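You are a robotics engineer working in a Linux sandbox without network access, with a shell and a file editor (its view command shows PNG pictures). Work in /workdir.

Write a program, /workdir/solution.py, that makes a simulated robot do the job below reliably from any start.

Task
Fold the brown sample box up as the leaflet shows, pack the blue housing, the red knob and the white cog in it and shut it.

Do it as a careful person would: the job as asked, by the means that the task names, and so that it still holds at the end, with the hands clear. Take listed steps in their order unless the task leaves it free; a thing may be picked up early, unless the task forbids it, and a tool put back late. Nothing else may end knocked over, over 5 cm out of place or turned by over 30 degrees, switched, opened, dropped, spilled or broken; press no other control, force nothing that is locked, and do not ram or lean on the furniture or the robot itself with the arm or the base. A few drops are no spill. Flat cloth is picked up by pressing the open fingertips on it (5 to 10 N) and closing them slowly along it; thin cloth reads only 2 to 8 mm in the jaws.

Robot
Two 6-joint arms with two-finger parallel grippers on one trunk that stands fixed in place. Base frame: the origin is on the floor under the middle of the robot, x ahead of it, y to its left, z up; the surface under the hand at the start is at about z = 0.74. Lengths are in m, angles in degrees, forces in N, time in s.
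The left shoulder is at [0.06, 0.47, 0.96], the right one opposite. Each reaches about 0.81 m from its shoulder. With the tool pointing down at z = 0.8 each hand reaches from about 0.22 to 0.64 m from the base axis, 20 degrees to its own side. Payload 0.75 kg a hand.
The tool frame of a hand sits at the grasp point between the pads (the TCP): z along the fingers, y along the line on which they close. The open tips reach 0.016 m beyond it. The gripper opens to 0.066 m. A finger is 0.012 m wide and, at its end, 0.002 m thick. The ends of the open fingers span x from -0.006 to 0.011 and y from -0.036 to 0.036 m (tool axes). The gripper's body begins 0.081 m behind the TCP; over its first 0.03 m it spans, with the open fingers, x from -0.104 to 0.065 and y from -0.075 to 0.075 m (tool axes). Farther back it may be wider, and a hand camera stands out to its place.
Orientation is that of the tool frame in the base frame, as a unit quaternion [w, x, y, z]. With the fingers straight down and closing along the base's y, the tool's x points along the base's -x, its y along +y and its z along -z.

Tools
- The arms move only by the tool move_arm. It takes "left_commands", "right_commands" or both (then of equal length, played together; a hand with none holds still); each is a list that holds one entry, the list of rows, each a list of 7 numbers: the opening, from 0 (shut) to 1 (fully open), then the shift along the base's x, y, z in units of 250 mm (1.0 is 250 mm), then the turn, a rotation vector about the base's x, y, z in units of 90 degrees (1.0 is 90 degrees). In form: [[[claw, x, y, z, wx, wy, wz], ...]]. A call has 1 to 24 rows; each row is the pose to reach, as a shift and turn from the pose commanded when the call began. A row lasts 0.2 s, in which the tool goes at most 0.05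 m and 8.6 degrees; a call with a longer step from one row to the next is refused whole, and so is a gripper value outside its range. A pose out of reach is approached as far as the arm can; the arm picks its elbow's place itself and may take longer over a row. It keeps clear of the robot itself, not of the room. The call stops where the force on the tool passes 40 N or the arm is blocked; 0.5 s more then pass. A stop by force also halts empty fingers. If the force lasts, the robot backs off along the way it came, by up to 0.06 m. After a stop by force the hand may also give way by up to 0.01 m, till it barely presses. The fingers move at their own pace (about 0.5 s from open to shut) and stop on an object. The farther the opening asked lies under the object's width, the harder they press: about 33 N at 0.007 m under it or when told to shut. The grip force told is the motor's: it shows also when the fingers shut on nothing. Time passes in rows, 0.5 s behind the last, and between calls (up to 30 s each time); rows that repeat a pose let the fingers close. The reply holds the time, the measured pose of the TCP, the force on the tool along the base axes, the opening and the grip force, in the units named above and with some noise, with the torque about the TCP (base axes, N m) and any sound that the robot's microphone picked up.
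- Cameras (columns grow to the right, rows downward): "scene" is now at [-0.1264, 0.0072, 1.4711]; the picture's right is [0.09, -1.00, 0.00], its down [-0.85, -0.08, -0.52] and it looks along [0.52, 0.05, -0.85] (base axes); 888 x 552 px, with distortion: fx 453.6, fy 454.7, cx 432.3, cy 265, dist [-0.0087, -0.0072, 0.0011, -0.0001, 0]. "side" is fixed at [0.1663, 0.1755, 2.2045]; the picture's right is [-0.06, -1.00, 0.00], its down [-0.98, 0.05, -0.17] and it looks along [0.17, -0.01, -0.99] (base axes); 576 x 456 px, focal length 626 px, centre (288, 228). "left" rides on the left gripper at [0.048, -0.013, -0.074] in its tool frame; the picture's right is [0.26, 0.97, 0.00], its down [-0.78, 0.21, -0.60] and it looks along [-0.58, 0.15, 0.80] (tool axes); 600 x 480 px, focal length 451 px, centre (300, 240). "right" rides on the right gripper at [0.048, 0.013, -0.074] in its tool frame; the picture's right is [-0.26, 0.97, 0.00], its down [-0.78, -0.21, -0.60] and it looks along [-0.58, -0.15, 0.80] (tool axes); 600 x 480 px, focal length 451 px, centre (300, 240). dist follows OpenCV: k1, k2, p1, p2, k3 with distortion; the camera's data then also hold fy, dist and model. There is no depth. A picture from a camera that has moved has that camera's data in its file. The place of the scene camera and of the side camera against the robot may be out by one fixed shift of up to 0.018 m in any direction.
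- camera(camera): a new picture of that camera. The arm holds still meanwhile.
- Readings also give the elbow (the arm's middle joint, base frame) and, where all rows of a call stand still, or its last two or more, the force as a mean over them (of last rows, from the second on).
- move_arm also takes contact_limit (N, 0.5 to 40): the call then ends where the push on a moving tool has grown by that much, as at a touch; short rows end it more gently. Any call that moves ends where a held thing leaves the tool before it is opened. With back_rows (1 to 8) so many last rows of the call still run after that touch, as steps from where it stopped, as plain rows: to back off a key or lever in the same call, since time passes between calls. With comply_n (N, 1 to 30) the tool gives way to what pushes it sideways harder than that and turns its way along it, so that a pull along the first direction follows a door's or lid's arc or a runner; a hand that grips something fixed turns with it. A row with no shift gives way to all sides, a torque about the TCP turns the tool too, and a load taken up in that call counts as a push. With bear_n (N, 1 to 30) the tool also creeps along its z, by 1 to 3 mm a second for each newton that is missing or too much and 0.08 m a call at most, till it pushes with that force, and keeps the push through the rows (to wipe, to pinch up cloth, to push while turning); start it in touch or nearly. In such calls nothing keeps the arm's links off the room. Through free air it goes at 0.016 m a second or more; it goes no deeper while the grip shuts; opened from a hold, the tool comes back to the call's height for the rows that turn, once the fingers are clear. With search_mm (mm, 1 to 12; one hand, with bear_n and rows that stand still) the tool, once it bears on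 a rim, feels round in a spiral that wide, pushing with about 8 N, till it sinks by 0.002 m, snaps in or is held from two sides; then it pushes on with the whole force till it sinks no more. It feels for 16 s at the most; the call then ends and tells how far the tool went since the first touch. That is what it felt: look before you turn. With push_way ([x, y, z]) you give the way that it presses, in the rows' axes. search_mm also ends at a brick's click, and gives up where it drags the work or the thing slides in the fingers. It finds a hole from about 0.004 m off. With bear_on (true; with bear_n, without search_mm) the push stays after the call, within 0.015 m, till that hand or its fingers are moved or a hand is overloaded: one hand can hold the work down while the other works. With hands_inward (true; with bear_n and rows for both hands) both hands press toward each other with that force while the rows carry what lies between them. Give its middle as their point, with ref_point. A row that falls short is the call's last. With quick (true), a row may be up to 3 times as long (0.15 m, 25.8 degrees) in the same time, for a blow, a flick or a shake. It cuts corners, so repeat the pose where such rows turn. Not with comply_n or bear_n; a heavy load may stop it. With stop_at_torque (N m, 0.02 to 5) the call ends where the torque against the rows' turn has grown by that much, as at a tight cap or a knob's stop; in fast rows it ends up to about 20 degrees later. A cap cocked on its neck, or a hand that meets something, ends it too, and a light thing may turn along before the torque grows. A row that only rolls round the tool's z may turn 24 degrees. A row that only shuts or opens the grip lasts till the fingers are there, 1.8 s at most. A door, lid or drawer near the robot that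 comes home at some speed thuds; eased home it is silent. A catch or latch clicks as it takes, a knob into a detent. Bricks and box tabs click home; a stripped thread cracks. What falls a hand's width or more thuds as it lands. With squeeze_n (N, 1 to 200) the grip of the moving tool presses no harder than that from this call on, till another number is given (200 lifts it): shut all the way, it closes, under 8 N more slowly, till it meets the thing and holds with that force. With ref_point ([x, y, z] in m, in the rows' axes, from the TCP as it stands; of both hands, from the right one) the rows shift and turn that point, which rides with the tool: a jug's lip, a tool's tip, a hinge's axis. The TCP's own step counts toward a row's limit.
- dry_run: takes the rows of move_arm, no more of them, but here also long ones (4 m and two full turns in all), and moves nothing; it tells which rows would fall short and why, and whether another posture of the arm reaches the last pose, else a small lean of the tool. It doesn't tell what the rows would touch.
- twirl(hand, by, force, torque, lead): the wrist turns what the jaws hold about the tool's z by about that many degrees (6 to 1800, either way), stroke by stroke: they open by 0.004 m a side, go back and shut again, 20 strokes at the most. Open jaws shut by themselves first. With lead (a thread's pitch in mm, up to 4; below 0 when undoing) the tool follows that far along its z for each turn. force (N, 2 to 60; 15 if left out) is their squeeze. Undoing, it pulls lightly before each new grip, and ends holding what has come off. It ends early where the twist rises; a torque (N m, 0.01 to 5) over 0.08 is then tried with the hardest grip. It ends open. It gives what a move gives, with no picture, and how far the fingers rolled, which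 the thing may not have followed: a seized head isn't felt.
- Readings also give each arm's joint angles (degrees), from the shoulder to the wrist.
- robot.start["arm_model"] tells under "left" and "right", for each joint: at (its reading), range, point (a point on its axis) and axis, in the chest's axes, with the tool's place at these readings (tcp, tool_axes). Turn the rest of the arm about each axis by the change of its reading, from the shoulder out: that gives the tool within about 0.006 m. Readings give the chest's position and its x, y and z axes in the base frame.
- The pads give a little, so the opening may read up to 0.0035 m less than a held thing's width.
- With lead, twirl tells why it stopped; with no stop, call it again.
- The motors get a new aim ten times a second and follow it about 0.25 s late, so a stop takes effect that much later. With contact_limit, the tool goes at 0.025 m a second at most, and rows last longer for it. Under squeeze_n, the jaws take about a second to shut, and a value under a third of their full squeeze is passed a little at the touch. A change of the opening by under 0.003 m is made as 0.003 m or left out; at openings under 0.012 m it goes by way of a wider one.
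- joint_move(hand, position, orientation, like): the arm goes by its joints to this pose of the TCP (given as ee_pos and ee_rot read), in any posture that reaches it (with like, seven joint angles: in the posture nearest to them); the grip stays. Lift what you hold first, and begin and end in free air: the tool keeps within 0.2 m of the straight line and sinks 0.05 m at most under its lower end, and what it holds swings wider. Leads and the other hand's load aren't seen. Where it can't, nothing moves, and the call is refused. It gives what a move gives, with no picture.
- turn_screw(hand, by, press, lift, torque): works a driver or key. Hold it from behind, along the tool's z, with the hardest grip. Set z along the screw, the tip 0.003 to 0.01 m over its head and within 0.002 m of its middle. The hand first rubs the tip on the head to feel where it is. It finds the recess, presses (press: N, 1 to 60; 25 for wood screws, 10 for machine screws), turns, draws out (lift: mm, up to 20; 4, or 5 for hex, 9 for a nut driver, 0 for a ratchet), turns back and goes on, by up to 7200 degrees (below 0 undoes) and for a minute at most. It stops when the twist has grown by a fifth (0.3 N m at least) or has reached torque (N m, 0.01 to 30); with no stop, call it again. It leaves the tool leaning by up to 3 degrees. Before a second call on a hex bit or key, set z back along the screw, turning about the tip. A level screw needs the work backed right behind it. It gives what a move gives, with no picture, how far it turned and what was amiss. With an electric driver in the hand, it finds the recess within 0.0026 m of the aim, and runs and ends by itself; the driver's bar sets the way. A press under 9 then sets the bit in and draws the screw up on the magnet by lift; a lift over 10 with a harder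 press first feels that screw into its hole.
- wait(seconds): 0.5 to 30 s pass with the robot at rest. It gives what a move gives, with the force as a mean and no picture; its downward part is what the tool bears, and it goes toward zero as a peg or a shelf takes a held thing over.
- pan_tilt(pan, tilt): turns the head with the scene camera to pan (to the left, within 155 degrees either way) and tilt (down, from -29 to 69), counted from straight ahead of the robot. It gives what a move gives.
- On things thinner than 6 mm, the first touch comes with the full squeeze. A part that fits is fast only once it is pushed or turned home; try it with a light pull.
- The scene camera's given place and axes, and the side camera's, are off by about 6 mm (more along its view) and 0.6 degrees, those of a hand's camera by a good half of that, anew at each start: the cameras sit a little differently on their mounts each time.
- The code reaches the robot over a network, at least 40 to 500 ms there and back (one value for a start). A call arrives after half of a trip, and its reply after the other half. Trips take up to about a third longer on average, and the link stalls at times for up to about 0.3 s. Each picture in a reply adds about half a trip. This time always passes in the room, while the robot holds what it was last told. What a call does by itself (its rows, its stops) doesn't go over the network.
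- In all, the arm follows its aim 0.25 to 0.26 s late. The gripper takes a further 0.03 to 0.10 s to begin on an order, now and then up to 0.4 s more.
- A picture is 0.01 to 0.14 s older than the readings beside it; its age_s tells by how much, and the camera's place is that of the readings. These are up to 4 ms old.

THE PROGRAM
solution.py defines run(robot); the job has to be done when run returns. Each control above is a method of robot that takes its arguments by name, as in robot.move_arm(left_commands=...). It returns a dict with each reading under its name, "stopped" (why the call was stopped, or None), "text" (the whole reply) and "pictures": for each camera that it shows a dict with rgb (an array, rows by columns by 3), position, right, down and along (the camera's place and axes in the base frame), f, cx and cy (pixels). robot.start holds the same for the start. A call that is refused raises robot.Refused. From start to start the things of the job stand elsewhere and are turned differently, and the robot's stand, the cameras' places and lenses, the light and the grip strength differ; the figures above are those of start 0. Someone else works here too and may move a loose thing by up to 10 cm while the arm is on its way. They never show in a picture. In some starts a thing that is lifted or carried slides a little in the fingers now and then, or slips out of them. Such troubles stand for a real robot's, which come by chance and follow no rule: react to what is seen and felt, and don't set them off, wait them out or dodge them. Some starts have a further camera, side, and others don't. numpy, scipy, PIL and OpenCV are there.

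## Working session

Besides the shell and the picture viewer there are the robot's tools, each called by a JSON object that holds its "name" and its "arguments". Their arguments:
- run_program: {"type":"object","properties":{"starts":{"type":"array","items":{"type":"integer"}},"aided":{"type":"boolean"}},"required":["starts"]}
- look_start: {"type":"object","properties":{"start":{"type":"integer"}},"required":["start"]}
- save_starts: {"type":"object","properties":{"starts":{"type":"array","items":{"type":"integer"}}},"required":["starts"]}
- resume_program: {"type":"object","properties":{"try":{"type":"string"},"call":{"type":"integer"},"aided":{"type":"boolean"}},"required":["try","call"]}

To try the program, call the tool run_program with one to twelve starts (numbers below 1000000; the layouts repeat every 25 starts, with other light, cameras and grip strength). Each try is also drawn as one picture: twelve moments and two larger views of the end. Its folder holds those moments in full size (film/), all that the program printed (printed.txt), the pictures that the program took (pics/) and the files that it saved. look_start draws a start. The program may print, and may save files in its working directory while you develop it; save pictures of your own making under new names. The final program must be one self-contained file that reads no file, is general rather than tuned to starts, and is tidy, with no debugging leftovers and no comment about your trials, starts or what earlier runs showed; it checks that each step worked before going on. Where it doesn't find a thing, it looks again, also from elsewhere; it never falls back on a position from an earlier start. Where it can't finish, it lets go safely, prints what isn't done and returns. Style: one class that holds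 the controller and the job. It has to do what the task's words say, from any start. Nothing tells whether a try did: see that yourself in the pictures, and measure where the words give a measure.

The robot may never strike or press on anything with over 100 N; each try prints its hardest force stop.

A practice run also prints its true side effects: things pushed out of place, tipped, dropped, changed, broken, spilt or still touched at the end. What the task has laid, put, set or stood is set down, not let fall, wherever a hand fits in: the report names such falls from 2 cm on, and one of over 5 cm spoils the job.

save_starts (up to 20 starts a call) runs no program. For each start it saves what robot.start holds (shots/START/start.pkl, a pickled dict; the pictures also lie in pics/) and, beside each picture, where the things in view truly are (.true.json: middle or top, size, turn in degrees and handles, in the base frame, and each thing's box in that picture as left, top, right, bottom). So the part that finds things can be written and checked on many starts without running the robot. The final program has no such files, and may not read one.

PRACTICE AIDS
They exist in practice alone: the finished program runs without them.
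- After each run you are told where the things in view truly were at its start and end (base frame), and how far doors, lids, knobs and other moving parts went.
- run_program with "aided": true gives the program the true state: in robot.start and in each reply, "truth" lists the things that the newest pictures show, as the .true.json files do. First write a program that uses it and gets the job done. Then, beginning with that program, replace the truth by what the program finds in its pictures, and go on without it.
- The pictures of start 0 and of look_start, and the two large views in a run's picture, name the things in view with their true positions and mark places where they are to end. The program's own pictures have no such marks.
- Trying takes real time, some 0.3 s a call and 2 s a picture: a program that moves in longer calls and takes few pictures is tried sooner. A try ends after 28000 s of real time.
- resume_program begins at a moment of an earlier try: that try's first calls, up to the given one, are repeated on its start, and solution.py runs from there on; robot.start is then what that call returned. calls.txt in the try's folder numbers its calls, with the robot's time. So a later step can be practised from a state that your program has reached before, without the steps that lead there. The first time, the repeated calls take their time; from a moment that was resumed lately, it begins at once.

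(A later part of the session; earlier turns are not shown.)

```bash
cd /workdir && cat src/c_motion.py src/d_see.py
```

```text
# ---------------------------------------------------------------- the job

class BoxPacker:
    """Drives both arms, keeps an estimate of the box and of the arms' errors, and does the job."""

    def __init__(self, robot):
        self.robot = robot
        self.arms = {hand: SimpleNamespace(sign=sign, shoulder=np.array([0.06, -0.47 * sign, 0.96]), bias=np.zeros(6),
                                           way=np.zeros(6), push=NONE, at=NONE, parked=False, lost=True)
                     for hand, sign in zip(HANDS, (-1, 1))}
        self.x = np.zeros(35)
        self.x[0] = 0.4
        self.spread = np.diag(np.r_[[1e-4] * 17, [0.01, 0.015, 0.015, 0.03, 0.03, 0.05] * 2,
                                    0.012, 0.012, 0.014, 0.01, 0.01, 0.01] ** 2)
        self.items, self.expected, self.held, self.stowed = {}, {}, None, set()
        self.prised, self.swept = dict.fromkeys(FLAPS, 0), dict.fromkeys(FLAPS, 0)
        self.leaflet = np.array([0.55, 0, TABLE]), np.array([-1.0, 0, 0]), 0.6
        self.table = SimpleNamespace(front=0.26, right=-0.6, left=0.6)
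        self.located, self.prepared, self.clicked, self.nudges, self.troubles = False, False, False, 0, 0
        self.read(robot.start)
        for hand, arm in self.arms.items():
            picture = robot.start['pictures'].get(hand) or self.picture(hand)
            p, R = arm.read
            arm.mount = ((np.array(picture['position']) - p) @ R, R.T @ camera_axes(picture))
            arm.opening = min(arm.width, OPEN)
            self.adopt(hand)

    # ------------------------------------------------------------ moving

    def read(self, reply):
        for hand, arm in self.arms.items():
            w, *xyz = reply[hand + '_ee_rot']
            arm.read = np.array(reply[hand + '_ee_pos']), Rotation.from_quat([*xyz, w]).as_matrix()
            arm.q = inverse(arm, *arm.read)
            arm.width = reply[hand + '_gripper_width']
            arm.force = np.array(reply[hand + '_force'])
        self.clicked |= bool(re.search(r'heard:.*click', reply.get('text', '')))
        return reply

    def picture(self, camera):
        picture = dict(self.robot.camera(camera=camera)['pictures'][camera], camera=camera)
        return picture if camera in HANDS else dict(picture, rgb=balanced(picture['rgb']))

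    def pose(self, hand):
        """Where the tool truly is, as far as is known."""
        arm = self.arms[hand]
        return forward(arm, arm.q + self.x[JOINTS[hand]])

    def adopt(self, hand):
        """Takes the measured pose as the commanded one, as the robot does after a stop."""
        arm = self.arms[hand]
        arm.sent, arm.aim, arm.push, arm.lost = arm.read, arm.q.copy(), NONE, True
        arm.p, arm.R = self.pose(hand)

    def command(self, hand, p, R, push):
        """The pose to send so that the soft arm, with its friction and sag, gets to p, R and pushes so."""
        arm = self.arms[hand]
        q = inverse(arm, p, R) - self.x[JOINTS[hand]]
        arm.way = np.clip(arm.way + (q - arm.aim) / (0.1 * RAD), -1, 1)
        arm.aim = q
        upper, fore = UPPER * np.sin(q[1] + BEND), FORE * np.sin(q[1] + q[2])
        load = np.array([0, 2 * upper + fore, fore, 0, 0, 0]) + 0.06 * forward(arm, q, True)[3:].T @ np.cross(UP, R[:, 2])
        friction = (STICTION + DRAG * np.abs(load)) * arm.way
        return forward(arm, q + arm.bias + friction - SAG * load + yielding(arm, q, push))

    def move(self, hand, waypoints, step=0.035, turn=7, hold=0, loose=True, **options):
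        """Runs a hand through waypoints (TCP, axes, opening, push); what is None or left out stays as it is."""
        arm = self.arms[hand]
        arm.parked = False
        rows = [(*arm.sent, arm.opening)]
        for waypoint in waypoints:
            p0, R0, w0, f0 = start = arm.p, arm.R, arm.opening, arm.push
            p1, R1, w1, f1 = [old if new is None else new for old, new in zip(start, (*waypoint, None, None, None))]
            swing = rotvec(R1 @ R0.T)
            count = int(max(np.linalg.norm(p1 - p0) / step, np.linalg.norm(swing) / RAD / turn) - 1e-6) + 1
            for t in np.arange(1, count + 1) / count:
                p, R = self.command(hand, p0 + (p1 - p0) * t, rot(swing * t) @ R0, f0 + (f1 - f0) * t)
                last_p, last_R, _ = rows[-1]
                change = rotvec(R @ last_R.T)
                parts = int(max(np.linalg.norm(p - last_p) / 0.049, np.linalg.norm(change) / RAD / 8.5)) + 1
                rows += [(last_p + (p - last_p) * s, rot(change * s) @ last_R, w0 + (w1 - w0) * t)
                         for s in np.arange(1, parts + 1) / parts]
            arm.p, arm.R, arm.opening, arm.push = p1, R1, w1, f1
        rows = rows[1:] + [rows[-1]] * hold
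        while rows:
            part, rows = rows[:24], rows[24:]
            commands = [[float(np.clip(w / OPEN, 0, 1)), *((p - arm.sent[0]) / 0.25).tolist(),
                         *(rotvec(R @ arm.sent[1].T) / (np.pi / 2)).tolist()] for p, R, w in part]
            reply = self.read(self.robot.move_arm(**{hand + '_commands': [commands]}, **options))
            arm.sent, stop = part[-1][:2], reply['stopped'] or ''
            if loose and 'left the tool' in stop:
                row = re.search(r'row (\d+)', stop)
                done = int(np.clip(int(row[1]), 1, len(part))) if row else len(part)
                arm.sent, rows = part[done - 1][:2], part[done:] + rows
                for each in OTHER[hand], hand:
                    self.anchor(each)
            elif stop:
                for each in HANDS:
                    self.adopt(each)
                arm.opening = arm.width
                raise RuntimeError(f'the {hand} hand was {stop}')
            elif short := re.search(r'out of reach.*?: (.*?) \((.*)', reply['text']):
                self.note('SHORT ' + short[0][42:])
                if str(len(part)) in re.findall(r'\d+', short[1]):
                    self.adopt(hand)
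                    self.anchor(hand)
                    raise RuntimeError(f'the {hand} hand fell short ({short[2]}')

    def go(self, hand, p=None, R=None, opening=None, push=None, **options):
        self.move(hand, [(p, R, opening, push)], **options)

    def rise(self, hand, height, **options):
        self.go(hand, self.arms[hand].p + UP * height, push=NONE, **options)

    def settle(self, hand):
        """Learns what is left of the arm's resting error in free air and takes it out."""
        arm = self.arms[hand]
        for _ in range(2):
            if np.linalg.norm(self.pose(hand)[0] - arm.p) < MM:
                break
            error = arm.aim - arm.q
            off = np.abs(error) > 0.08 * RAD
            arm.bias += error * off * (np.abs(arm.way) > 0.99)
            arm.way[off] = np.sign(error[off])
            self.go(hand, hold=1)

    def anchor(self, hand):
        """Sends the commanded pose as an absolute one, since a stop makes the robot forget it."""
        arm = self.arms[hand]
        p, R = arm.sent
        x, y, z, w = Rotation.from_matrix(R).as_quat()
        q = inverse(arm, p, R) / RAD * [arm.sign, 1, 1, arm.sign, 1, arm.sign]
        self.read(self.robot.joint_move(hand=hand, position=p.tolist(), orientation=[w, x, y, z],
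                                        like=[q[0], q[1], 0, *q[2:]]))
        arm.lost = False

    def feel_floor(self, hand):
        """Presses lightly down and tells how much higher than thought the hand comes to rest."""
        self.go(hand, push=-UP * 6, hold=1)
        return self.pose(hand)[0][2] - self.arms[hand].p[2]

    # ------------------------------------------------------------ choosing poses

    def balls(self, hand, keys=None):
        """The room a hand takes up now, or over some key poses."""
        arm = self.arms[hand]
        return np.vstack([hand_balls(arm, *key[:3]) for key in keys or [(arm.p, arm.R, arm.opening)]])

    def room(self, balls, others=()):
        """The free room round each ball: to the table, the deck, the leaflet, what stands aside, items and other balls."""
        centre, radius = balls[:, :3], balls[:, 3]
        deck = np.linalg.norm(np.maximum(centre[:, ::2] - DECK, 0), axis=1) - 0.02
        foot, facing, half = self.leaflet
        leaflet = np.hypot(np.maximum((centre - foot) @ (facing + 0.35 * UP) / 1.06, 0),
                           np.maximum(np.abs((centre - foot) @ np.cross(UP, facing)) - half, 0))
        aside = np.minimum(centre[:, 1] - self.table.right, self.table.left - centre[:, 1]) + 0.04
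        aside = np.hypot(np.maximum(aside, 0), np.maximum(centre[:, 2] - 0.95, 0))
        items = np.array([[*item.centre, item.radius] for item in self.items.values()])
        return np.minimum.reduce([centre[:, 2] - TABLE - 1.2 * radius, deck - radius, leaflet - radius, aside - radius,
                                  ball_gap(balls, items), ball_gap(balls, others) - 0.012])

    def clearance(self, balls, others=()):
        return min(self.room(balls, others).min(), card_gap(panel_frames(self.x), balls).min())

    def choose(self, keys, dislike, others=(), touching=0.016, limit=np.inf, **choices):
        """The best mix of choices, by its dislike and by reach and clearance at its key poses."""
        options = [SimpleNamespace(**dict(zip(choices, mix))) for mix in product(*choices.values())]
        best, least = None, limit
        for option in sorted(options, key=dislike):
            arm, worst = self.arms[option.hand], 0
            if dislike(option) >= least:
                break
            for p, R, width, x in keys(option):
                balls = hand_balls(arm, p, R, width)[4:]
                card = card_gap(panel_frames(x), balls)
                gaps = np.array([self.room(balls, others).min(), card[6:].min(), card[:6].min() + touching])
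                worst = max(worst, strain(arm, p, R) + over((0.012 + 0.004 * self.troubles - gaps) / 0.009).sum())
                if dislike(option) + worst >= least:
                    break
            else:
                best, least = option, dislike(option) + worst
                best.cost = least
        return best

    def travel(self, hand, p, R, opening):
        """Takes a free hand to a pose by its joints, over whatever is in the way."""
        arm, others = self.arms[hand], self.balls(OTHER[hand])
        routes = []
        for leave, arrive in sorted(product((0, 0.04, 0.09, 0.15, 0.22), repeat=2), key=sum):
            q0, q1 = inverse(arm, arm.p + UP * leave, arm.R), inverse(arm, p + UP * arrive, R)
            count = int((np.abs(q1 - q0) / RAD / [4, 5, 6, 8, 8, 8]).max()) + 1
            route = [(*forward(arm, q0 + (q1 - q0) * t), arm.opening + (opening - arm.opening) * t)
                     for t in np.linspace(0, 1, count + 1)]
            gap = min(self.clearance(hand_balls(arm, *key), others) for key in route)
            routes.append((gap, route))
            if gap > 0.02:
                break
        route = max(routes, key=lambda entry: entry[0])[1]
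        self.move(hand, [(*key, NONE) for key in route] + [(p, R)], step=0.045, turn=8.4, hold=1, squeeze_n=200)
        if arm.lost:
            self.anchor(hand)

    def park(self, hand):
        arm = self.arms[hand]
        if not arm.parked:
            self.travel(hand, np.array([0.31, -0.45 * arm.sign, 0.99]), aim(5 * arm.sign, 0), arm.opening)
            arm.parked = True

    def heading(self, hand, p):
        d = p - self.arms[hand].shoulder
        return np.arctan2(d[1], d[0]) / RAD

    # ------------------------------------------------------------ seeing

    def loosen(self, part, by):
        i = np.arange(len(self.x))[part]
        self.spread[i, i] += np.square(by)

    def assume(self, angles, doubt):
        """Takes some creases to be at given angles, within a doubt (all in degrees)."""
        self.x = bent(self.x, angles)
        for k in map(slot, angles):
            self.spread[k] = self.spread[:, k] = 0
            self.spread[k, k] = (doubt * RAD) ** 2

    def angle(self, *names):
        return sum(self.x[slot(name)] for name in names) / RAD

    def viewpoint(self, picture, x=None):
        """Where the camera of a new picture truly is, and its axes."""
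        x, arm = self.x if x is None else x, self.arms.get(picture['camera'])
        if arm is None:
            axes = camera_axes(picture)
            return np.array(picture['position']) + x[HEAD][:3], axes @ rot(x[HEAD][3:])
        p, R = forward(arm, arm.q + x[JOINTS[picture['camera']]])
        return p + R @ arm.mount[0], R @ arm.mount[1]

    def hidden(self, picture):
        """The part of a picture that the hands and the items may cover."""
        camera, (eye, axes) = picture['camera'], self.viewpoint(picture)
        mask = np.zeros(picture['rgb'].shape[:2], np.uint8)
        if camera in HANDS:
            mask |= finger_mask(picture, self.arms[camera].mount, self.arms[camera].width)
        balls = np.vstack([self.balls(hand) for hand in HANDS if hand != camera]
                          + [[*item.centre, item.radius - 0.009] for item in self.items.values()])
        depths = (balls[:, :3] - eye) @ axes[:, 2]
        for pixel, radius, depth in zip(project(picture, eye, axes, balls[:, :3]), balls[:, 3], depths):
            if depth > 0.04 and np.abs(pixel).max() < 3000:
                cv2.circle(mask, pixel.astype(int).tolist(), int(picture['f'] * (radius + 0.012) / depth), 1, -1)
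        return mask

    def look(self, picture, reaches=(40, 28, 20, 12, 8, 5, 4, 3), tolerance=0.2):
        """Fits box and camera to the card's edges in a picture; tells whether the picture bears the fit out."""
        camera, tint, mask = picture['camera'], tints(picture['rgb']), self.hidden(picture)
        if camera in HANDS:
            self.loosen(JOINTS[camera], np.array([0.15, 0.2, 0.2, 0.3, 0.3, 0.3]) * RAD)
        x, information = self.x.copy(), np.linalg.inv(self.spread)
        free = [k for k in np.r_[SHAPE, JOINTS.get(camera, HEAD)] if self.spread[k, k] > 1e-7]
        for reach in reaches:
            points, found, normals, seen = match_edges(picture, tint, mask, *self.viewpoint(picture, x), x, reach)

            def residuals(x):
                pixels = project(picture, *self.viewpoint(picture, x), on_edges(panel_frames(x), points))
                return ((pixels - found) * normals).sum(1)[seen]

            x, total, _ = robust_fit(residuals, x, self.x, information, max(2 if camera in HANDS else 1, reach / 4), free)
        self.wrong = mismatch(picture, tint, mask, *self.viewpoint(picture, x), x)  # dev
        if mismatch(picture, tint, mask, *self.viewpoint(picture, x), x) > tolerance:
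            return False
        self.x, self.spread = x, np.linalg.inv(total)
        for hand, arm in self.arms.items():
            arm.p, arm.R = forward(arm, arm.aim + x[JOINTS[hand]])
        return True

    def sight_box(self, picture, turns):
        """Finds the box in a picture, and how far the creases that were worked on are bent now."""
        view, before = top_view(picture, *self.viewpoint(picture)), (self.x.copy(), self.spread.copy())
        springy = [k for k in map(slot, NAMES[1:]) if self.spread[k, k] > 1e-7]
        shapes = [self.x, bent(self.x, {name: span[1] for name, span in self.expected.items()})]
        self.x = max(shapes + [best_pose(view, x, turns) for x in shapes], key=lambda x: agreement(view, x)).copy()
        for reaches in (8, 6, 4, 3), (3, 2, 2, 1.5):
            self.spread = before[1].copy()
            self.loosen(POSE, [0.1, 0.1, 0.2])
            self.loosen(springy, 2 * RAD)
            self.assume({name: self.angle(name) for name in self.expected}, 5)
            found = self.look(picture, reaches)
            if reaches[0] > 3:
                self.x = best_bend(view, self.x, self.expected)
        if not found:
            self.x, self.spread = before
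        return found

    def sight_item(self, name, picture):
        known = self.items.get(name)
        item = find_item(name, picture, *self.viewpoint(picture), known and known.centre)
        if item:
            self.items[name] = item
        return item

    def views(self):
        """Pictures of the table: from the head with the arms out of the way, then from the hands."""
        for hand in HANDS:
            self.park(hand)
        yield self.picture('scene')
        for hand, arm in self.arms.items():
            for x, y in (0.24, 0.15), (0.36, 0.3), (0.24, 0.36):
                p = np.array([x, -y * arm.sign, 1.02])
                self.travel(hand, p, aim(self.heading(hand, p), 0), OPEN)
                yield self.picture(hand)
            self.park(hand)
        yield self.picture('scene')

    def survey(self):
        """Finds the box anew, and those items that are in view."""
        for picture in self.views():
            if self.sight_box(picture, range(-45, 46, 3) if self.located else range(0, 360, 3)):
                self.expected, self.located = {}, True
                for name in ITEMS:
                    self.sight_item(name, picture)
                self.note('survey')
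                return picture
        raise RuntimeError('the box is not to be found')

    def search(self, name):
        if not any(self.sight_item(name, picture) for picture in self.views()):
            raise RuntimeError(f'the {name} is not to be found')

    def map_table(self, picture):
        view = top_view(picture, *self.viewpoint(picture))
        self.table, self.leaflet = find_table(view), find_leaflet(view) or self.leaflet

    def calibrate(self, hand):
        arm = self.arms[hand]

        def keys(o):
            p = on_panel(self.x, 'base', 0, o.v, 90)
            return [(p, aim(self.heading(hand, p), o.lean), OPEN, self.x)]

        o = self.choose(keys, lambda o: abs(o.v - 50) / 300 + o.lean / 30, hand=[hand], v=(-60, 0, 60, 120, 200),
                        lean=(0, 10, 20, 30))
        self.travel(hand, *keys(o)[0][:3])
        picture = self.picture(hand)
        arm.mount = fit_mount(picture, arm.mount, arm.width) or arm.mount
        return self.look(picture, (70, 55, 40, 28, 20, 12, 8, 5, 4, 3))
```

```bash
cd /workdir && cat src/e_skill.py
```

```text
    # ------------------------------------------------------------ skills

    def approach(self, hand, p, R, opening, height=0.04):
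        """Hovers over a pose and corrects arm and box by the hand's camera."""
        self.travel(hand, p + UP * height, R, opening)
        self.settle(hand)
        self.loosen(POSE, [0.002, 0.002, 0.01])
        if not self.look(self.picture(hand)):
            raise RuntimeError('the box is not as it was seen')

    def holding(self, o):
        point = on_panel(self.x, o.panel, o.u, o.v, 1.5)
        R = aim(self.heading(o.hand, point) + o.turn, o.lean, o.roll)
        return tip_at(point, R), R

    def plan_hold(self, hand, states, others, spots, limit):
        """The best way for a hand to pin the box at one of some spots, clear of the other hand's work."""
        def keys(o):
            o.panel, o.u, o.v, _ = spots[o.spot]
            p, R = self.holding(o)
            return [(p, R, 0, x) for x in states] + [(p + UP * 0.04, R, 0, self.x)]

        return self.choose(keys, lambda o: spots[o.spot][3] + abs(o.turn) / 200 + abs(o.lean - 25) / 100
                           + abs(o.roll) / 400 + 9 * (o.lean * abs(o.roll) > 2400),
                           others, 0.004, limit, hand=[hand], spot=range(len(spots)),
                           turn=(0, 20, -20, 40, -40, 60, -60), lean=(15, 25, 35, 45), roll=(0, 45, -45, 90, -90))

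    def plan(self, keys, dislike, spots, push=NONE, **choices):
        """The best way for one hand to do some work with a push, and for the other to pin the box meanwhile."""
        ways = [self.choose(keys, dislike, hand=[hand], side=[side], **choices) for hand in HANDS for side in (1, -1)]
        best, least = None, np.inf
        for o in sorted(ways, key=lambda o: o.cost):
            if o.cost > least - 0.3:
                break
            arm, work = self.arms[o.hand], keys(o)
            joints = [inverse(arm, p, R) for p, R, *_ in work] * bool(push.any())
            sent = [(*forward(arm, q + yielding(arm, q, push)), OPEN) for q in joints]
            hold = self.plan_hold(OTHER[o.hand], [key[3] for key in work], self.balls(o.hand, work + sent), spots(o),
                                  least - o.cost)
            if hold:
                best, least = (o, hold), o.cost + hold.cost
        return best

    def spots(self, panel, us, vs, near):
        """Places to pin a panel at, each with a dislike that grows with its distance from a point of the blank."""
        return [(panel, u, v, np.hypot(u - near[0], v - near[1]) / 125) for u in us for v in vs]

    def hold_down(self, o, force=14):
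        """Pins the box to the table with shut fingers."""
        hand = o.hand
        self.park(OTHER[hand])
        self.approach(hand, *self.holding(o), 0)
        p, R = self.holding(o)
        self.go(hand, p + UP * 0.008, R, step=0.02, hold=1)
        self.settle(hand)
        self.arms[hand].at = np.array([0, 0, TIP])
        self.move(hand, [(p,), (None, None, None, -UP * force)], step=0.005, hold=1)
        self.arms[hand].way[:] = 0
        self.go(hand)

    def let_go(self, hand):
        self.move(hand, [(None, None, None, NONE), (self.arms[hand].p + UP * 0.05,)], step=0.02)

    def at_edge(self, o, name, shape, tilt, back=0.0, deep=1.0):
        """The pose and the push with which one open finger bears on a flap's edge or, past upright, on its face."""
        x = bent(self.x, shape)
        c, way, normal, axis = crease(x, name, o.along)
        out = np.cross(UP, axis)
        slope = (np.arctan2(way[2], way @ out) / RAD + 90) % 360 - 90
        R, down = across(out, axis, o.side, o.lean, tilt), -rot(axis * tilt * RAD) @ UP
        edge = c + way * FLAPS[name].length * MM + normal * CARD / 2
        depth = np.interp(slope - tilt, [36, 58, 72, 90, 150], [0.006, 0.014, 0.02, 0.02, 0.014]) * deep
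        if slope <= 90 + tilt:
            point = edge + down * min(depth, (edge[2] - TABLE) / -down[2])
            push = np.cross(axis, down) * -np.interp(slope - tilt, [35, 60, 90], [10, 6, 3])
        else:
            point, push = edge - way * depth, -normal * np.interp(slope, [90, 155], [3, 9])
        if back:
            point = point + out * (back + max((edge - point) @ out, 0))
        return tip_at(point + UP * o.floor, R, o.side * OPEN / 2), R, OPEN, push, x

    def plan_edge(self, name, pose, shapes, force, **choices):
        flap = FLAPS[name]
        edges = {along: crease(bent(self.x, {name: 0}), name, along) for along in flap.spots}
        overhang = {along: (c + way * flap.length * MM)[0] < self.table.front + 0.01 for along, (c, way, *_) in edges.items()}

        def keys(o):
            poses = [pose(o, shape) for shape in shapes[::-3]] + [pose(o, shapes[0], 0.01)]
            return [(p, R, width, x) for p, R, width, _, x in poses]

        def dislike(o):
            return (abs(abs(o.lean) - 10) / 40 + flap.spots.index(o.along) / 20 + 6 * overhang[o.along]
                    + sum(values.index(getattr(o, key)) / 4 for key, values in choices.items()))

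        def spots(o):
            (panel, us, vs), axis = flap.hold, np.abs(PANELS[name][3])
            return [(panel, u, v, np.linalg.norm((np.array([u, v]) - PANELS[name][2]) * axis[::-1]) / 200
                     + ((axis @ [u, v] - o.along) * force / 550) ** 2) for u in us for v in vs]

        return self.plan(keys, dislike, spots, -edges[flap.spots[0]][1] * force, along=flap.spots, floor=[0.0],
                         lean=(0, 8, -8, 15, -15, 25, -25, 35, -35), **choices)

    def reach_edge(self, name, pose, shapes, force, **choices):
        """Pins the box with one hand and brings a finger of the other to a flap's edge."""
        o, hold = self.plan_edge(name, pose, shapes, force, **choices)
        hand, arm = o.hand, self.arms[o.hand]
        self.hold_down(hold, 20 if force > 10 else 17)
        self.approach(hand, *pose(o, shapes[0], 0.01)[:3])
        p, R = pose(o, shapes[0], 0.01)[:2]
        self.go(hand, p + UP * 0.007, R, step=0.02, hold=1)
        self.settle(hand)
        arm.at = np.array([0, o.side * OPEN / 2, TIP])
        self.go(hand, p, step=0.005)
        if p[2] - tip_at(NONE, R, o.side * OPEN / 2)[2] < TABLE + 0.002:
            o.floor = self.feel_floor(hand)
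        return o

    def prise(self, name, shapes, force):
        """Bends a flat flap off the table: a finger presses so hard on its edge that friction lifts it."""
        def pose(o, shape, back=0.0):
            return self.at_edge(o, name, shape, o.ramp, back, 0)

        o = self.reach_edge(name, pose, shapes, force, ramp=(-12, -7))
        hand, inward = o.hand, np.cross(crease(self.x, name, 0)[3], UP)
        self.expected = {crease: (0, angle * 0.4, angle + 6) for crease, angle in shapes[-1].items()}
        self.prised[name] += 1
        self.go(OTHER[hand], push=-UP * 20 - inward * force / 3)
        self.move(hand, [(*pose(o, shapes[0], 0.01)[:3], inward * 5 - UP * 4), pose(o, shapes[0])[:3]], step=0.003, hold=2)
        self.note('at edge')
        self.move(hand, [(None, None, None, inward * force * share - UP * 4) for share in (0.5, 0.75, 1)], hold=1)
        self.note('pressed')
        self.move(hand, [(*pose(o, shape)[:3], inward * force + UP) for shape in shapes], hold=1)
        self.note('prised')
        self.move(hand, [(None, None, None, NONE), pose(o, shapes[-1], 0.012)[:3]])
        self.withdraw(hand)

    def sweep(self, name, shapes, dwell, strength=1.0, ramps=(-14, -7), tilts=(0,)):
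        """Carries a raised flap's edge through some shapes with one finger."""
        def pose(o, shape, back=0.0, force=strength):
            tilt = np.interp(sum(shape.values()), [28, 70], [o.ramp, o.tilt])
            p, R, width, push, x = self.at_edge(o, name, shape, tilt, back)
            return p, R, width, push * force, x

        o = self.reach_edge(name, pose, shapes, 7, ramp=ramps, tilt=tilts)
        self.expected = {crease: (0, max(set_angle(angle), self.angle(crease)), max(angle * 0.8, 45))
                         for crease, angle in shapes[-1].items()}
        if FLAPS[name] is SIDE:
            self.expected.update({ear: (-45, -36, -8) for ear in EARS if PANELS[ear][0] == name and self.angle(ear) < 5})
        self.go(o.hand, *pose(o, shapes[0], force=0)[:4], step=0.004)
        self.swept[name] += 1
        done = [shape for shape in shapes if sum(shape.values()) < 142]
        self.move(o.hand, [pose(o, shape)[:4] for shape in done], hold=1)
        for shape in self.path([name], [shapes[-1][name]], start=[done[-1][name]], step=4)[1:] * (len(done) < len(shapes)):
            if np.linalg.norm(self.arms[o.hand].force) > 30:
                break
            done.append(shape)
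            self.go(o.hand, *pose(o, shape)[:4], hold=1)
        self.dwell(dwell)
        back = [shape for shape in done[::-1] if sum(shape.values()) > 0.45 * sum(shapes[-1].values())]
        self.move(o.hand, [pose(o, shape, force=0)[:4] for shape in back] + [pose(o, back[-1], 0.012, 0)[:4]])
        self.withdraw(o.hand)

    def withdraw(self, hand):
        self.rise(hand, 0.06)
        self.park(hand)
        self.let_go(OTHER[hand])

    def dwell(self, seconds):
        """Keeps a fold pressed, so that its crease sets."""
        while seconds > 0:
            self.read(self.robot.wait(seconds=float(np.clip(seconds, 0.5, 30))))
            seconds -= 30

    def path(self, names, *stages, start=None, step=7):
        """Shapes that lead from the present angles of some creases through stages, in small steps."""
        stages, shapes = np.array([start or [self.angle(name) for name in names], *stages], float), []
        for a, b in zip(stages, stages[1:]):
            shapes += list(np.linspace(a, b, int(np.abs(b - a).sum() / step) + 2)[bool(shapes):])
        return [dict(zip(names, shape)) for shape in shapes]

    def fold_ear(self, name, goal=148, dwell=6):
        """Gathers an ear between the jaws, takes it by its faces and turns it about its crease."""
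        side, splayed = PANELS[name][0], self.angle(name) < 10
        angles = np.linspace(max(self.angle(name), 15), goal, 20)

        def pose(o, angle, wide=False):
            x = bent(self.x, {name: angle, side: np.interp(angle, [20, 80], [self.angle(side), 92])})
            c, way, normal, _ = crease(x, name, -110 if 'left' in name else 110)
            slant = np.tan(o.lean * RAD)
            R = frame(-crease(x, side, 0)[1] - way * slant, normal * o.side)
            point = c + way * (0.042 - 0.017 * slant) + (normal * 0.024 - way * 0.02) * (wide and splayed)
            return point - R[:, 2] * TIP, R, OPEN if wide else 0.004, x

        def keys(o):
            return [pose(o, angle) for angle in angles[::-3]] + [pose(o, angles[0], True)]

        spots = self.spots('base', (-40, 0, 40), np.array([0, 30, 60, 108]) * -np.sign(PANELS[name][2][1]), (0, 0))
        o, hold = self.plan(keys, lambda o: abs(o.lean) / 40, lambda o: spots, lean=(0, 10, -10, 20, -20, 30))
        hand = o.hand
        self.hold_down(hold, 15)
        self.approach(hand, *pose(o, angles[0], True)[:3], 0.06)
        self.go(hand, *pose(o, angles[0], True)[:2], step=0.02, hold=1)
        self.settle(hand)
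        self.expected = {name: (min(self.angle(name), 0) - 5, self.angle(name), 60)}
        self.go(hand, *pose(o, angles[0])[:2], 0.012, step=0.006)
        self.clamp(hand, 25, name)
        self.expected = {name: (-45, 85, 100)}
        self.move(hand, [pose(o, angle)[:2] for angle in angles[1:]], hold=1)
        self.dwell(dwell)
        self.move(hand, [pose(o, angle)[:2] for angle in angles[::-1] if angle > 84])
        self.go(hand, opening=0.024, hold=2)
        self.withdraw(hand)

    def clamp(self, hand, force, name):
        self.go(hand, opening=0, hold=5, squeeze_n=force)
        self.note('clamped')
        if self.arms[hand].width < 0.8 * MM:
            raise RuntimeError(f'the {name} was not caught')

    def raise_front(self):
        _, top, inner = [self.angle(name) for name in FRONT]
        shapes = self.path(FRONT, (15, top + 5, inner + 5), (92, top + 7, inner + 7))
        self.sweep('inner wall', shapes, 4, 0.4, (-45, -35), (-45, -35, -25))

    def roll_front(self):
        """With one finger behind the front wall and one on the inner wall, rolls the wall over and clicks it home."""
        wall, top = self.angle('front wall'), self.angle('wall top', 'inner wall')
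        stages = between([(wall - 8, top - 5, 40, -58), (62, max(top, 40), 42, -58), (68, max(top, 70), 42, -52),
                          (70, max(top, 92), 42, -38), (80, 100, 42, -26), (90, 110, 42, -10), (90, 135, 41, 5),
                          (90, 152, 41, 12)], 2)
        pinches = (90, 162, 41, 8), (90, 172, 40, 2), (90, 180, 39, -3), (90, 180, 41, 3), (90, 180, 43, 8), (90, 180, 44, 13)

        def pose(o, stage):
            wall, top, radius, tilt = stage
            x = bent(self.x, dict(zip(FRONT, (wall, min(top * 0.65, 90), top - min(top * 0.65, 90)))))
            c, way, normal, axis = crease(x, 'inner wall', o.along)
            tip, R = c + way * radius * MM + normal * CARD / 2, across(np.cross(UP, axis), axis, o.side, o.lean, tilt)
            c, way, normal, _ = crease(x, 'front wall', o.along)
            corner, closing = c + way * 0.053 + normal * CARD / 2 - tip, R[:, 1] * o.side
            width = min(max(corner @ closing, corner @ normal / max(closing @ normal, 0.1)), OPEN)
            return tip_at(tip, R, -o.side * width / 2), R, width, x

        def keys(o):
            return [pose(o, stage) for stage in stages[::3]]

        o, hold = self.plan(keys, lambda o: abs(o.along) / 100 + abs(o.lean) / 30,
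                            lambda o: self.spots('base', (-30, 0, 30), (10, 35, 55), (0, 10)), along=(0, 15, -15),
                            lean=(0, 10, -10, 20, -20))
        hand = o.hand
        self.hold_down(hold)
        p, R, width, _ = pose(o, stages[0])
        self.approach(hand, p - R[:, 2] * 0.03, R, width, 0)
        self.go(hand, *pose(o, stages[0])[:3], step=0.02, hold=1)
        self.settle(hand)
        self.expected, self.clicked = dict(zip(FRONT, ((40, 80, 90), (0, 56, 90), (0, 35, 100)))), False
        self.move(hand, [(*pose(o, stage)[:3], -UP * np.interp(stage[1], [100, 130], [0, 3])) for stage in stages],
                  step=0.008, turn=5, hold=1)
        self.note('roll')
        for stage in pinches:
            self.go(hand, *pose(o, stage)[:2], 0, NONE, turn=3, hold=3, squeeze_n=200)
            self.note('pinch')
            if self.clicked and stage[1] == 180:
                self.expected = {}
                self.assume(LOCKED, 0.01)
                break
        self.go(hand, opening=0.03, hold=3)
        self.withdraw(hand)

    def leaflet_gap(self, pose):
        """How far the box would be from the leaflet's foot in some poses."""
        foot, facing, half = self.leaflet
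        rim = on_edges(panel_frames(np.r_[NONE, self.x[ANGLES]]))[::4] @ PLANE
        rim = (placed(pose[..., None, :], rim) - foot @ PLANE) / (facing @ PLANE)
< truncated lines 275-348 >
...d, 15, o.wall)
        self.move(hand, [pose(o, share)[:2] for share in np.linspace(0, o.share, 9)[1:]], step=0.012, turn=3, hold=1)
        self.x[POSE] = self.on_way(goal, o.share)
        self.go(hand, opening=0.04, hold=2)
        self.rise(hand, 0.06)

    def grip_front(self, hand, work):
        """Clamps the front wall from the side, clear of the lid's way and of the other hand."""
        def pose(o, back=0.0):
            c, _, normal, axis = crease(self.x, 'front wall', o.along)
            R = across(normal, axis, o.side, o.lean, 0)
            return tip_at(c - normal * 0.0034 + UP * o.height, R) - R[:, 2] * back, R

        def keys(o):
            return ([(*pose(o), 0.01, key[3]) for key in work]
                    + [(*pose(o, back), 0.022, work[-1][3]) for back in (0, 0.03, 0.07)])

        o = self.choose(keys, lambda o: abs(o.along) / 300 + abs(o.lean) / 100 + o.height * 20, self.balls(OTHER[hand], work),
                        hand=[hand], along=(-55, -45, -30, 30, 45, 55), side=(1, -1), height=(0.024, 0.032),
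                        lean=(30, -30, 40, -40, 48, -48, 55, -55))
        self.approach(hand, *pose(o, 0.06), 0.04, 0)
        self.go(hand, *pose(o), step=0.02, hold=1)
        self.settle(hand)
        self.clamp(hand, 25, 'front wall')

    def back_off(self, hand, opening, distance, park=True):
        arm = self.arms[hand]
        self.go(hand, opening=opening, hold=2)
        self.go(hand, arm.p - arm.R[:, 2] * distance, push=NONE, step=0.025)
        if park:
            self.park(hand)

    def raise_lid(self):
        """Takes the lid by its flap and bends it up far enough for a finger to get under it."""
        start, flap = np.array([self.angle('back wall'), self.angle('lid')]), self.angle('lid flap')

        def pose(o, t):
            wall, lid = start + ((o.goal, 14) - start) * t
            x = bent(self.x, {'back wall': wall, 'lid': lid, 'lid flap': flap - 14 * t})
            c, way, _, axis = crease(x, 'lid flap', o.along)
            R = across(np.cross(UP, axis), axis, o.side, o.lean, wall + lid + flap - 14 * t - 90)
            return tip_at(c + way * 0.02, R), R, 0.004, x

        def keys(o):
            return [pose(o, t) for t in (0, 0.5, 1)]

        o = self.choose(keys, lambda o: abs(o.along) / 100 + abs(o.lean) / 40 + (56 - o.goal) / 6, hand=HANDS,
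                        along=(0, 25, -25), side=(1, -1), lean=(0, 15, -15, 30, -30), goal=(56, 50, 44))
        hand = o.hand
        self.park(hand)
        self.grip_front(OTHER[hand], keys(o))
        p, R = pose(o, 0)[:2]
        self.approach(hand, p - R[:, 2] * 0.05, R, 0.03, 0)
        self.go(hand, *pose(o, 0)[:2], step=0.02, hold=1)
        self.settle(hand)
        self.clamp(hand, 15, 'lid flap')
        self.expected = {'back wall': (0, set_angle(o.goal - 5), 42), 'lid': (-6, 0, 12)}
        self.move(hand, [pose(o, t)[:2] for t in np.linspace(0, 1, 13)[1:]], hold=1)
        self.dwell(5)
        self.move(hand, [pose(o, t)[:2] for t in np.linspace(1, 0.4, 7)[1:]])
        self.x = pose(o, 0.4)[3]
        self.back_off(hand, 0.03, 0.05)
        self.back_off(OTHER[hand], 0.022, 0.08)
        self.x = bent(self.x, {'lid flap': flap})

    def pin_front(self, hand, work):
        """Presses both open fingertips on the front wall's top from before it, clear of the lid's way."""
        def pose(o):
            R = aim(self.x[2] / RAD + 90, o.lean)
            return tip_at(on_panel(self.x, 'base', 0, -75, 54.7), R), R

        o = self.choose(lambda o: [(*pose(o), 0.05, key[3]) for key in work], lambda o: abs(o.lean - 55) / 40,
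                        self.balls(OTHER[hand], work), hand=[hand], lean=(45, 50, 55, 60))
        self.approach(hand, *pose(o), 0.05, 0.03)
        p, R = pose(o)
        self.go(hand, p + UP * 0.008, R, step=0.02, hold=1)
        self.settle(hand)
        self.arms[hand].at = np.array([0, 0, TIP])
        self.move(hand, [(p,), (None, None, None, -UP * 12)], step=0.005, hold=1)
        self.note('pinned')

    def on_lid(self, o, stage):
        """The pose in which shut fingertips bear on the lid from behind, or at a radius below zero on the back wall."""
        wall, lid, radius, lean = stage
        x = bent(self.x, {'back wall': wall, 'lid': lid})
        c, way, normal, _ = crease(bent(x, {'lid': lid * (radius > 0)}), 'lid', 0)
        R = aim(self.x[2] / RAD - 90 + o.turn, lean, o.roll)
        return c + way * radius * MM + normal * 0.004 - R[:, 2] * TIP, R, 0, x

    def swing_lid(self, shut):
        """One hand holds the front wall while the other pushes the lid up from behind: upright, or on over the box."""
        wall, lid = self.angle('back wall'), self.angle('lid')
        if wall + lid < 16:
            return self.raise_lid()
        if lid < 30:
            route = [(wall - 3, lid - 5, 130, 55), (40, 14, 135, 55), (70, 18, 130, 55), (90, 22, 125, 50)]
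            route = route[:1] + [(a, max(b, lid + 4), *rest) for a, b, *rest in route[1:] if a > wall + 5]
            route += [(90, 46, 122, 45)] * shut
        else:
            route = [(wall - 5, lid, -5, 55), (91, lid, -9, 55), (91, lid, -1, 55), (90, lid + 6, 30, 50)]
        stages = between(route + [(90, 66, 112, 40)] * shut, 3)
        o = self.choose(lambda o: [self.on_lid(o, stage) for stage in stages[::3]],
                        lambda o: abs(o.turn) / 40 + abs(o.roll) / 200, hand=HANDS, turn=(0, 15, -15, 30, -30),
                        roll=(0, 45, -45, 90, -90))
        hand, holder = o.hand, OTHER[o.hand]
        self.park(hand)
        (self.pin_front if shut else self.grip_front)(holder, [self.on_lid(o, stage) for stage in stages[::3]])
        self.expected = {'back wall': (0, 50, 90), 'lid': (0, 40 if shut else 6, 90)}
        p, R = self.on_lid(o, stages[0])[:2]
        self.travel(hand, p + rot_z(self.x[2]) @ [0, 0.06, 0], R, 0)
        self.settle(hand)
        self.go(hand, p, step=0.02, hold=1)
        self.move(hand, [self.on_lid(o, stage)[:2] for stage in stages[1:]], step=0.016, hold=1)
        self.note('lid')
        if shut:
            self.assume({'back wall': 90}, 1.5)
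            self.assume({'lid': 64, 'lid flap': self.angle('lid flap')}, 5)
            self.go(holder, push=NONE)
            self.go(holder, self.arms[holder].p + rot_z(self.x[2]) @ [0, -0.01, 0.007], step=0.004)
            self.back_off(holder, 0.05, 0.06, False)
            self.tuck_flap(holder)
        else:
            self.dwell(5)
            self.move(hand, [self.on_lid(o, stage)[:2] for stage in stages[:0:-1] if stage[0] > 35], step=0.02)
            self.x = bent(self.x, {'back wall': 50, 'lid': 6})
            self.back_off(hand, 0, 0.04)
            self.back_off(holder, 0.022, 0.08)

    def tuck_flap(self, hand):
        """Takes the lid over, one finger on it and one on its flap, and tucks that in while the other hand backs the box."""
        backer, ahead, rest, lid = OTHER[hand], self.x[2] / RAD - 90, self.angle('lid flap'), self.angle('lid')

        def straddle(o, lid, flap, radius, width=0.052, lift=0.0):
            x = bent(self.x, {'back wall': 90, 'lid': lid, 'lid flap': flap})
            c, way, normal, axis = crease(x, 'lid flap', 0)
            _, along, top, _ = crease(x, 'lid', 0)
            tip = c + way * radius * MM + normal * CARD / 2
            depth = (c - tip) @ top + CARD / 2
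            R = rot(axis * (np.arcsin(depth / width) + lift * RAD)) @ frame(-top, -along * o.side)
            return tip_at(tip, R, -o.side * width / 2), R, width, x

        def pressing(o, lid):
            x = bent(self.x, {'back wall': 90, 'lid': lid, 'lid flap': 92})
            R = aim(ahead, 3, 90 * -o.side)
            return tip_at(on_panel(x, 'lid', 0, 240, -1.5), R, o.side * OPEN / 2), R, OPEN, x

        def backing(o, back=0.0):
            R = aim(ahead, o.lean, o.roll)
            return on_panel(self.x, 'base', 0, 85 + back, 41) - R @ [0.001, 0, TIP], R, 0, self.x

        o = self.choose(lambda o: [straddle(o, lid, rest, 26, lift=35), straddle(o, 78, 101, 26), pressing(o, 90)],
                        lambda o: 0, hand=[hand], side=(1, -1))
        b = self.choose(lambda b: [backing(b)], lambda b: abs(b.lean - 55) / 40, self.balls(hand, [pressing(o, 90)]),
                        hand=[backer], lean=(45, 55, 65), roll=(90, -90, 0))
        self.loosen(POSE, [0.003, 0.003, 0.02])
        self.approach(hand, on_panel(self.x, 'base', 0, -175, 80), straddle(o, 78, 101, 26)[1], 0.052, 0)
        p, R, width, _ = straddle(o, self.angle('lid'), self.angle('lid flap'), 26, lift=35)
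        self.approach(hand, p - R[:, 2] * 0.03, R, width, 0)
        rest, lid = self.angle('lid flap'), self.angle('back wall', 'lid') - 90
        p, R = straddle(o, lid, rest, 26, lift=35)[:2]
        self.go(hand, p + UP * 0.007, R, step=0.015, hold=1)
        self.settle(hand)
        self.go(hand, *straddle(o, lid + 2, rest + 5, 26, lift=30)[:3], step=0.004, hold=1)
        self.rise(backer, 0.03, step=0.01)
        self.approach(backer, *backing(b, 30)[:3], 0)
        self.go(backer, *backing(b, 8)[:3], step=0.012, hold=1)
        self.settle(backer)
        self.go(backer, *backing(b)[:3], step=0.004, hold=1)
        self.note('backed')
        self.go(hand, *straddle(o, lid + 2, rest + 5, 26)[:3], hold=1)

        def tuck(*stages):
            for lid, flap, radius in stages:
                p, R, _, x = straddle(o, lid, flap, radius)
                push = -crease(x, 'lid flap', 0)[2] * np.interp(flap, [rest, 100], [0, 5.5])
                self.go(hand, p, R, None, push, step=0.005, hold=1)
                self.go(backer, push=-push * [0.8, 0.8, 0])
                self.note('tuck')

        tuck((67, 80, 28), (67, 95, 30))
        for more in 0, 7, 14:
            tuck((68, 110 + more, 31), (74, 108 + more, 31), (79, 102 + more, 25))
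            if self.pose(hand)[0][2] < self.arms[hand].p[2] + 0.0055:
                break
        tuck((83, 94, 17), (86, 90, 10))
        self.go(backer, push=NONE)
        self.go(hand, *pressing(o, 87)[:3], -UP * 2, step=0.005, hold=2)
        self.note('eased')
        self.go(hand, *pressing(o, 90)[:3], -UP * 5, step=0.005, hold=2)
        self.x = bent(pressing(o, 90)[3], {'lid flap': 88})
        self.expected = {'back wall': (41, 50, 90), 'lid': (23, 50, 96), 'lid flap': (28, 55, 95)}
        self.dwell(5)
        self.let_go(hand)
        self.note('free')
        self.back_off(backer, 0, 0.04)
        self.park(hand)

    def transfer(self, name, spots):
        """Picks an item up and sets it down on the best of some spots, carrying it as low as can be."""
        item, oblong = self.items.pop(name), name == 'housing'

        def pose(o, spot=None, height=ITEMS[name].grip):
            point = np.r_[item.centre[:2], self.floor(item.centre)] if spot is None else spot
            ahead = self.heading(o.hand, point)
            if spot is None and oblong:
                ahead += (item.yaw / RAD - ahead + 90) % 180 - 90
            R = aim(ahead + (o.turn if spot is None else o.spin), o.lean)
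            p = point - R[:, 2] * 0.012
            p[2] = tip_at(point + UP * height, R)[2]
            return p, R

        o = self.choose(lambda o: [(*pose(o), OPEN, self.x), (*pose(o, spots[o.spot]), ITEMS[name].width + 0.01, self.x)],
                        lambda o: o.spot / 10 + abs(o.turn) / 200 + abs(o.spin) / 200 + abs(o.lean) / 40, hand=HANDS,
                        spot=range(len(spots)), turn=(0, 180) if oblong else (0, 30, -30, 60, -60, 90, -90),
                        spin=(0, 20, -20, 40, -40, 65, -65, 90, -90), lean=(0, 10, -10, 20, -20, 30, 40))
        hand, arm, planned = o.hand, self.arms[o.hand], item
        self.items[name], (p, R) = item, pose(o)
        self.park(OTHER[hand])
        self.travel(hand, p + R @ [0.025, 0, -0.065], R, OPEN)
        self.settle(hand)
        item = self.sight_item(name, self.picture(hand))
        if not item or np.linalg.norm(item.centre - planned.centre) > 0.03:
            raise RuntimeError(f'the {name} is not where it was seen')
        p, R = min((pose(SimpleNamespace(**{**vars(o), 'turn': o.turn + turn}), None, 0) for turn in (0, 180)),
                   key=lambda grasp: np.linalg.norm(rotvec(grasp[1] @ R.T)))
        self.go(hand, p - R[:, 2] * 0.035, R, step=0.02, hold=1)
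        self.settle(hand)
        self.go(hand, p, step=0.012)
        floor = self.feel_floor(hand)
        self.note(f'floor {floor * 1e3:.0f}')
        if floor > 0.009:
            raise RuntimeError(f'a finger came down on the {name}')
        self.go(hand, p + UP * (floor + ITEMS[name].grip), push=NONE, hold=1)
        self.go(hand, opening=0, hold=5, squeeze_n=20)
        self.note('gripped')
        if arm.width < 0.01:
            raise RuntimeError(f'the {name} was not caught')
        self.held = hand, arm.p, arm.R
        del self.items[name]
        self.carry(hand, item, spots[o.spot], *pose(o, spots[o.spot]))
        item.centre = spots[o.spot] + UP * 0.01
        self.items[name] = item
        self.set_down(hand)
        self.sight_item(name, self.picture(hand))

    def carry(self, hand, item, spot, p1, R1):
        arm, start = self.arms[hand], np.r_[item.centre[:2], self.floor(item.centre)]
        ring = np.array([[np.cos(a), np.sin(a), 0, 0] for a in np.arange(10) * np.pi / 5] + [[0] * 4]) * item.radius
        route, heights, swing = [], [], rotvec(R1 @ arm.R.T)
        for t in np.linspace(0, 1, int(np.linalg.norm(p1 - arm.p) / 0.015) + 3):
            p, R = arm.p + (p1 - arm.p) * t, rot(swing * t) @ arm.R
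            balls = np.vstack([hand_balls(arm, p, R, arm.width), ring + [*(start + (spot - start) * t), 0]])
            route.append((p, R))
            tight = [h for h in np.arange(0.008, 0.26, 0.006) if card_gap(panel_frames(self.x), balls + [0, 0, h, 0]).min() < 0.01]
            free = [h for h in np.arange(0.014, 0.12, 0.006) if self.room(balls + [0, 0, h, 0]).min() > 0.008]
            heights.append(max(max(tight, default=0) + 0.006, min(free, default=0.06)))
        heights = [max(heights[max(0, i - 1):i + 2]) for i in range(len(heights))]
        self.move(hand, [(p + UP * h, R) for (p, R), h in zip(route, heights)], step=0.025, hold=1, loose=False)
        self.settle(hand)
        self.go(hand, p1, step=0.012, hold=1, loose=False)
        if arm.width < 0.01:
            raise RuntimeError('the item slipped from the fingers')

    def set_down(self, hand):
        self.rise(hand, self.feel_floor(hand) + MM, hold=1)
        self.note('set down')
        self.go(hand, opening=min(OPEN, self.arms[hand].width + 0.01), hold=2)
        self.held = None
        self.rise(hand, 0.07, step=0.025)

    def floor(self, point):
        """The height of what lies under a point: the table, or the box's bottom."""
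        return TABLE + CARD * (card_gap(panel_frames(self.x), np.array([[*point[:2], TABLE, 0]]))[0] < MM)
```

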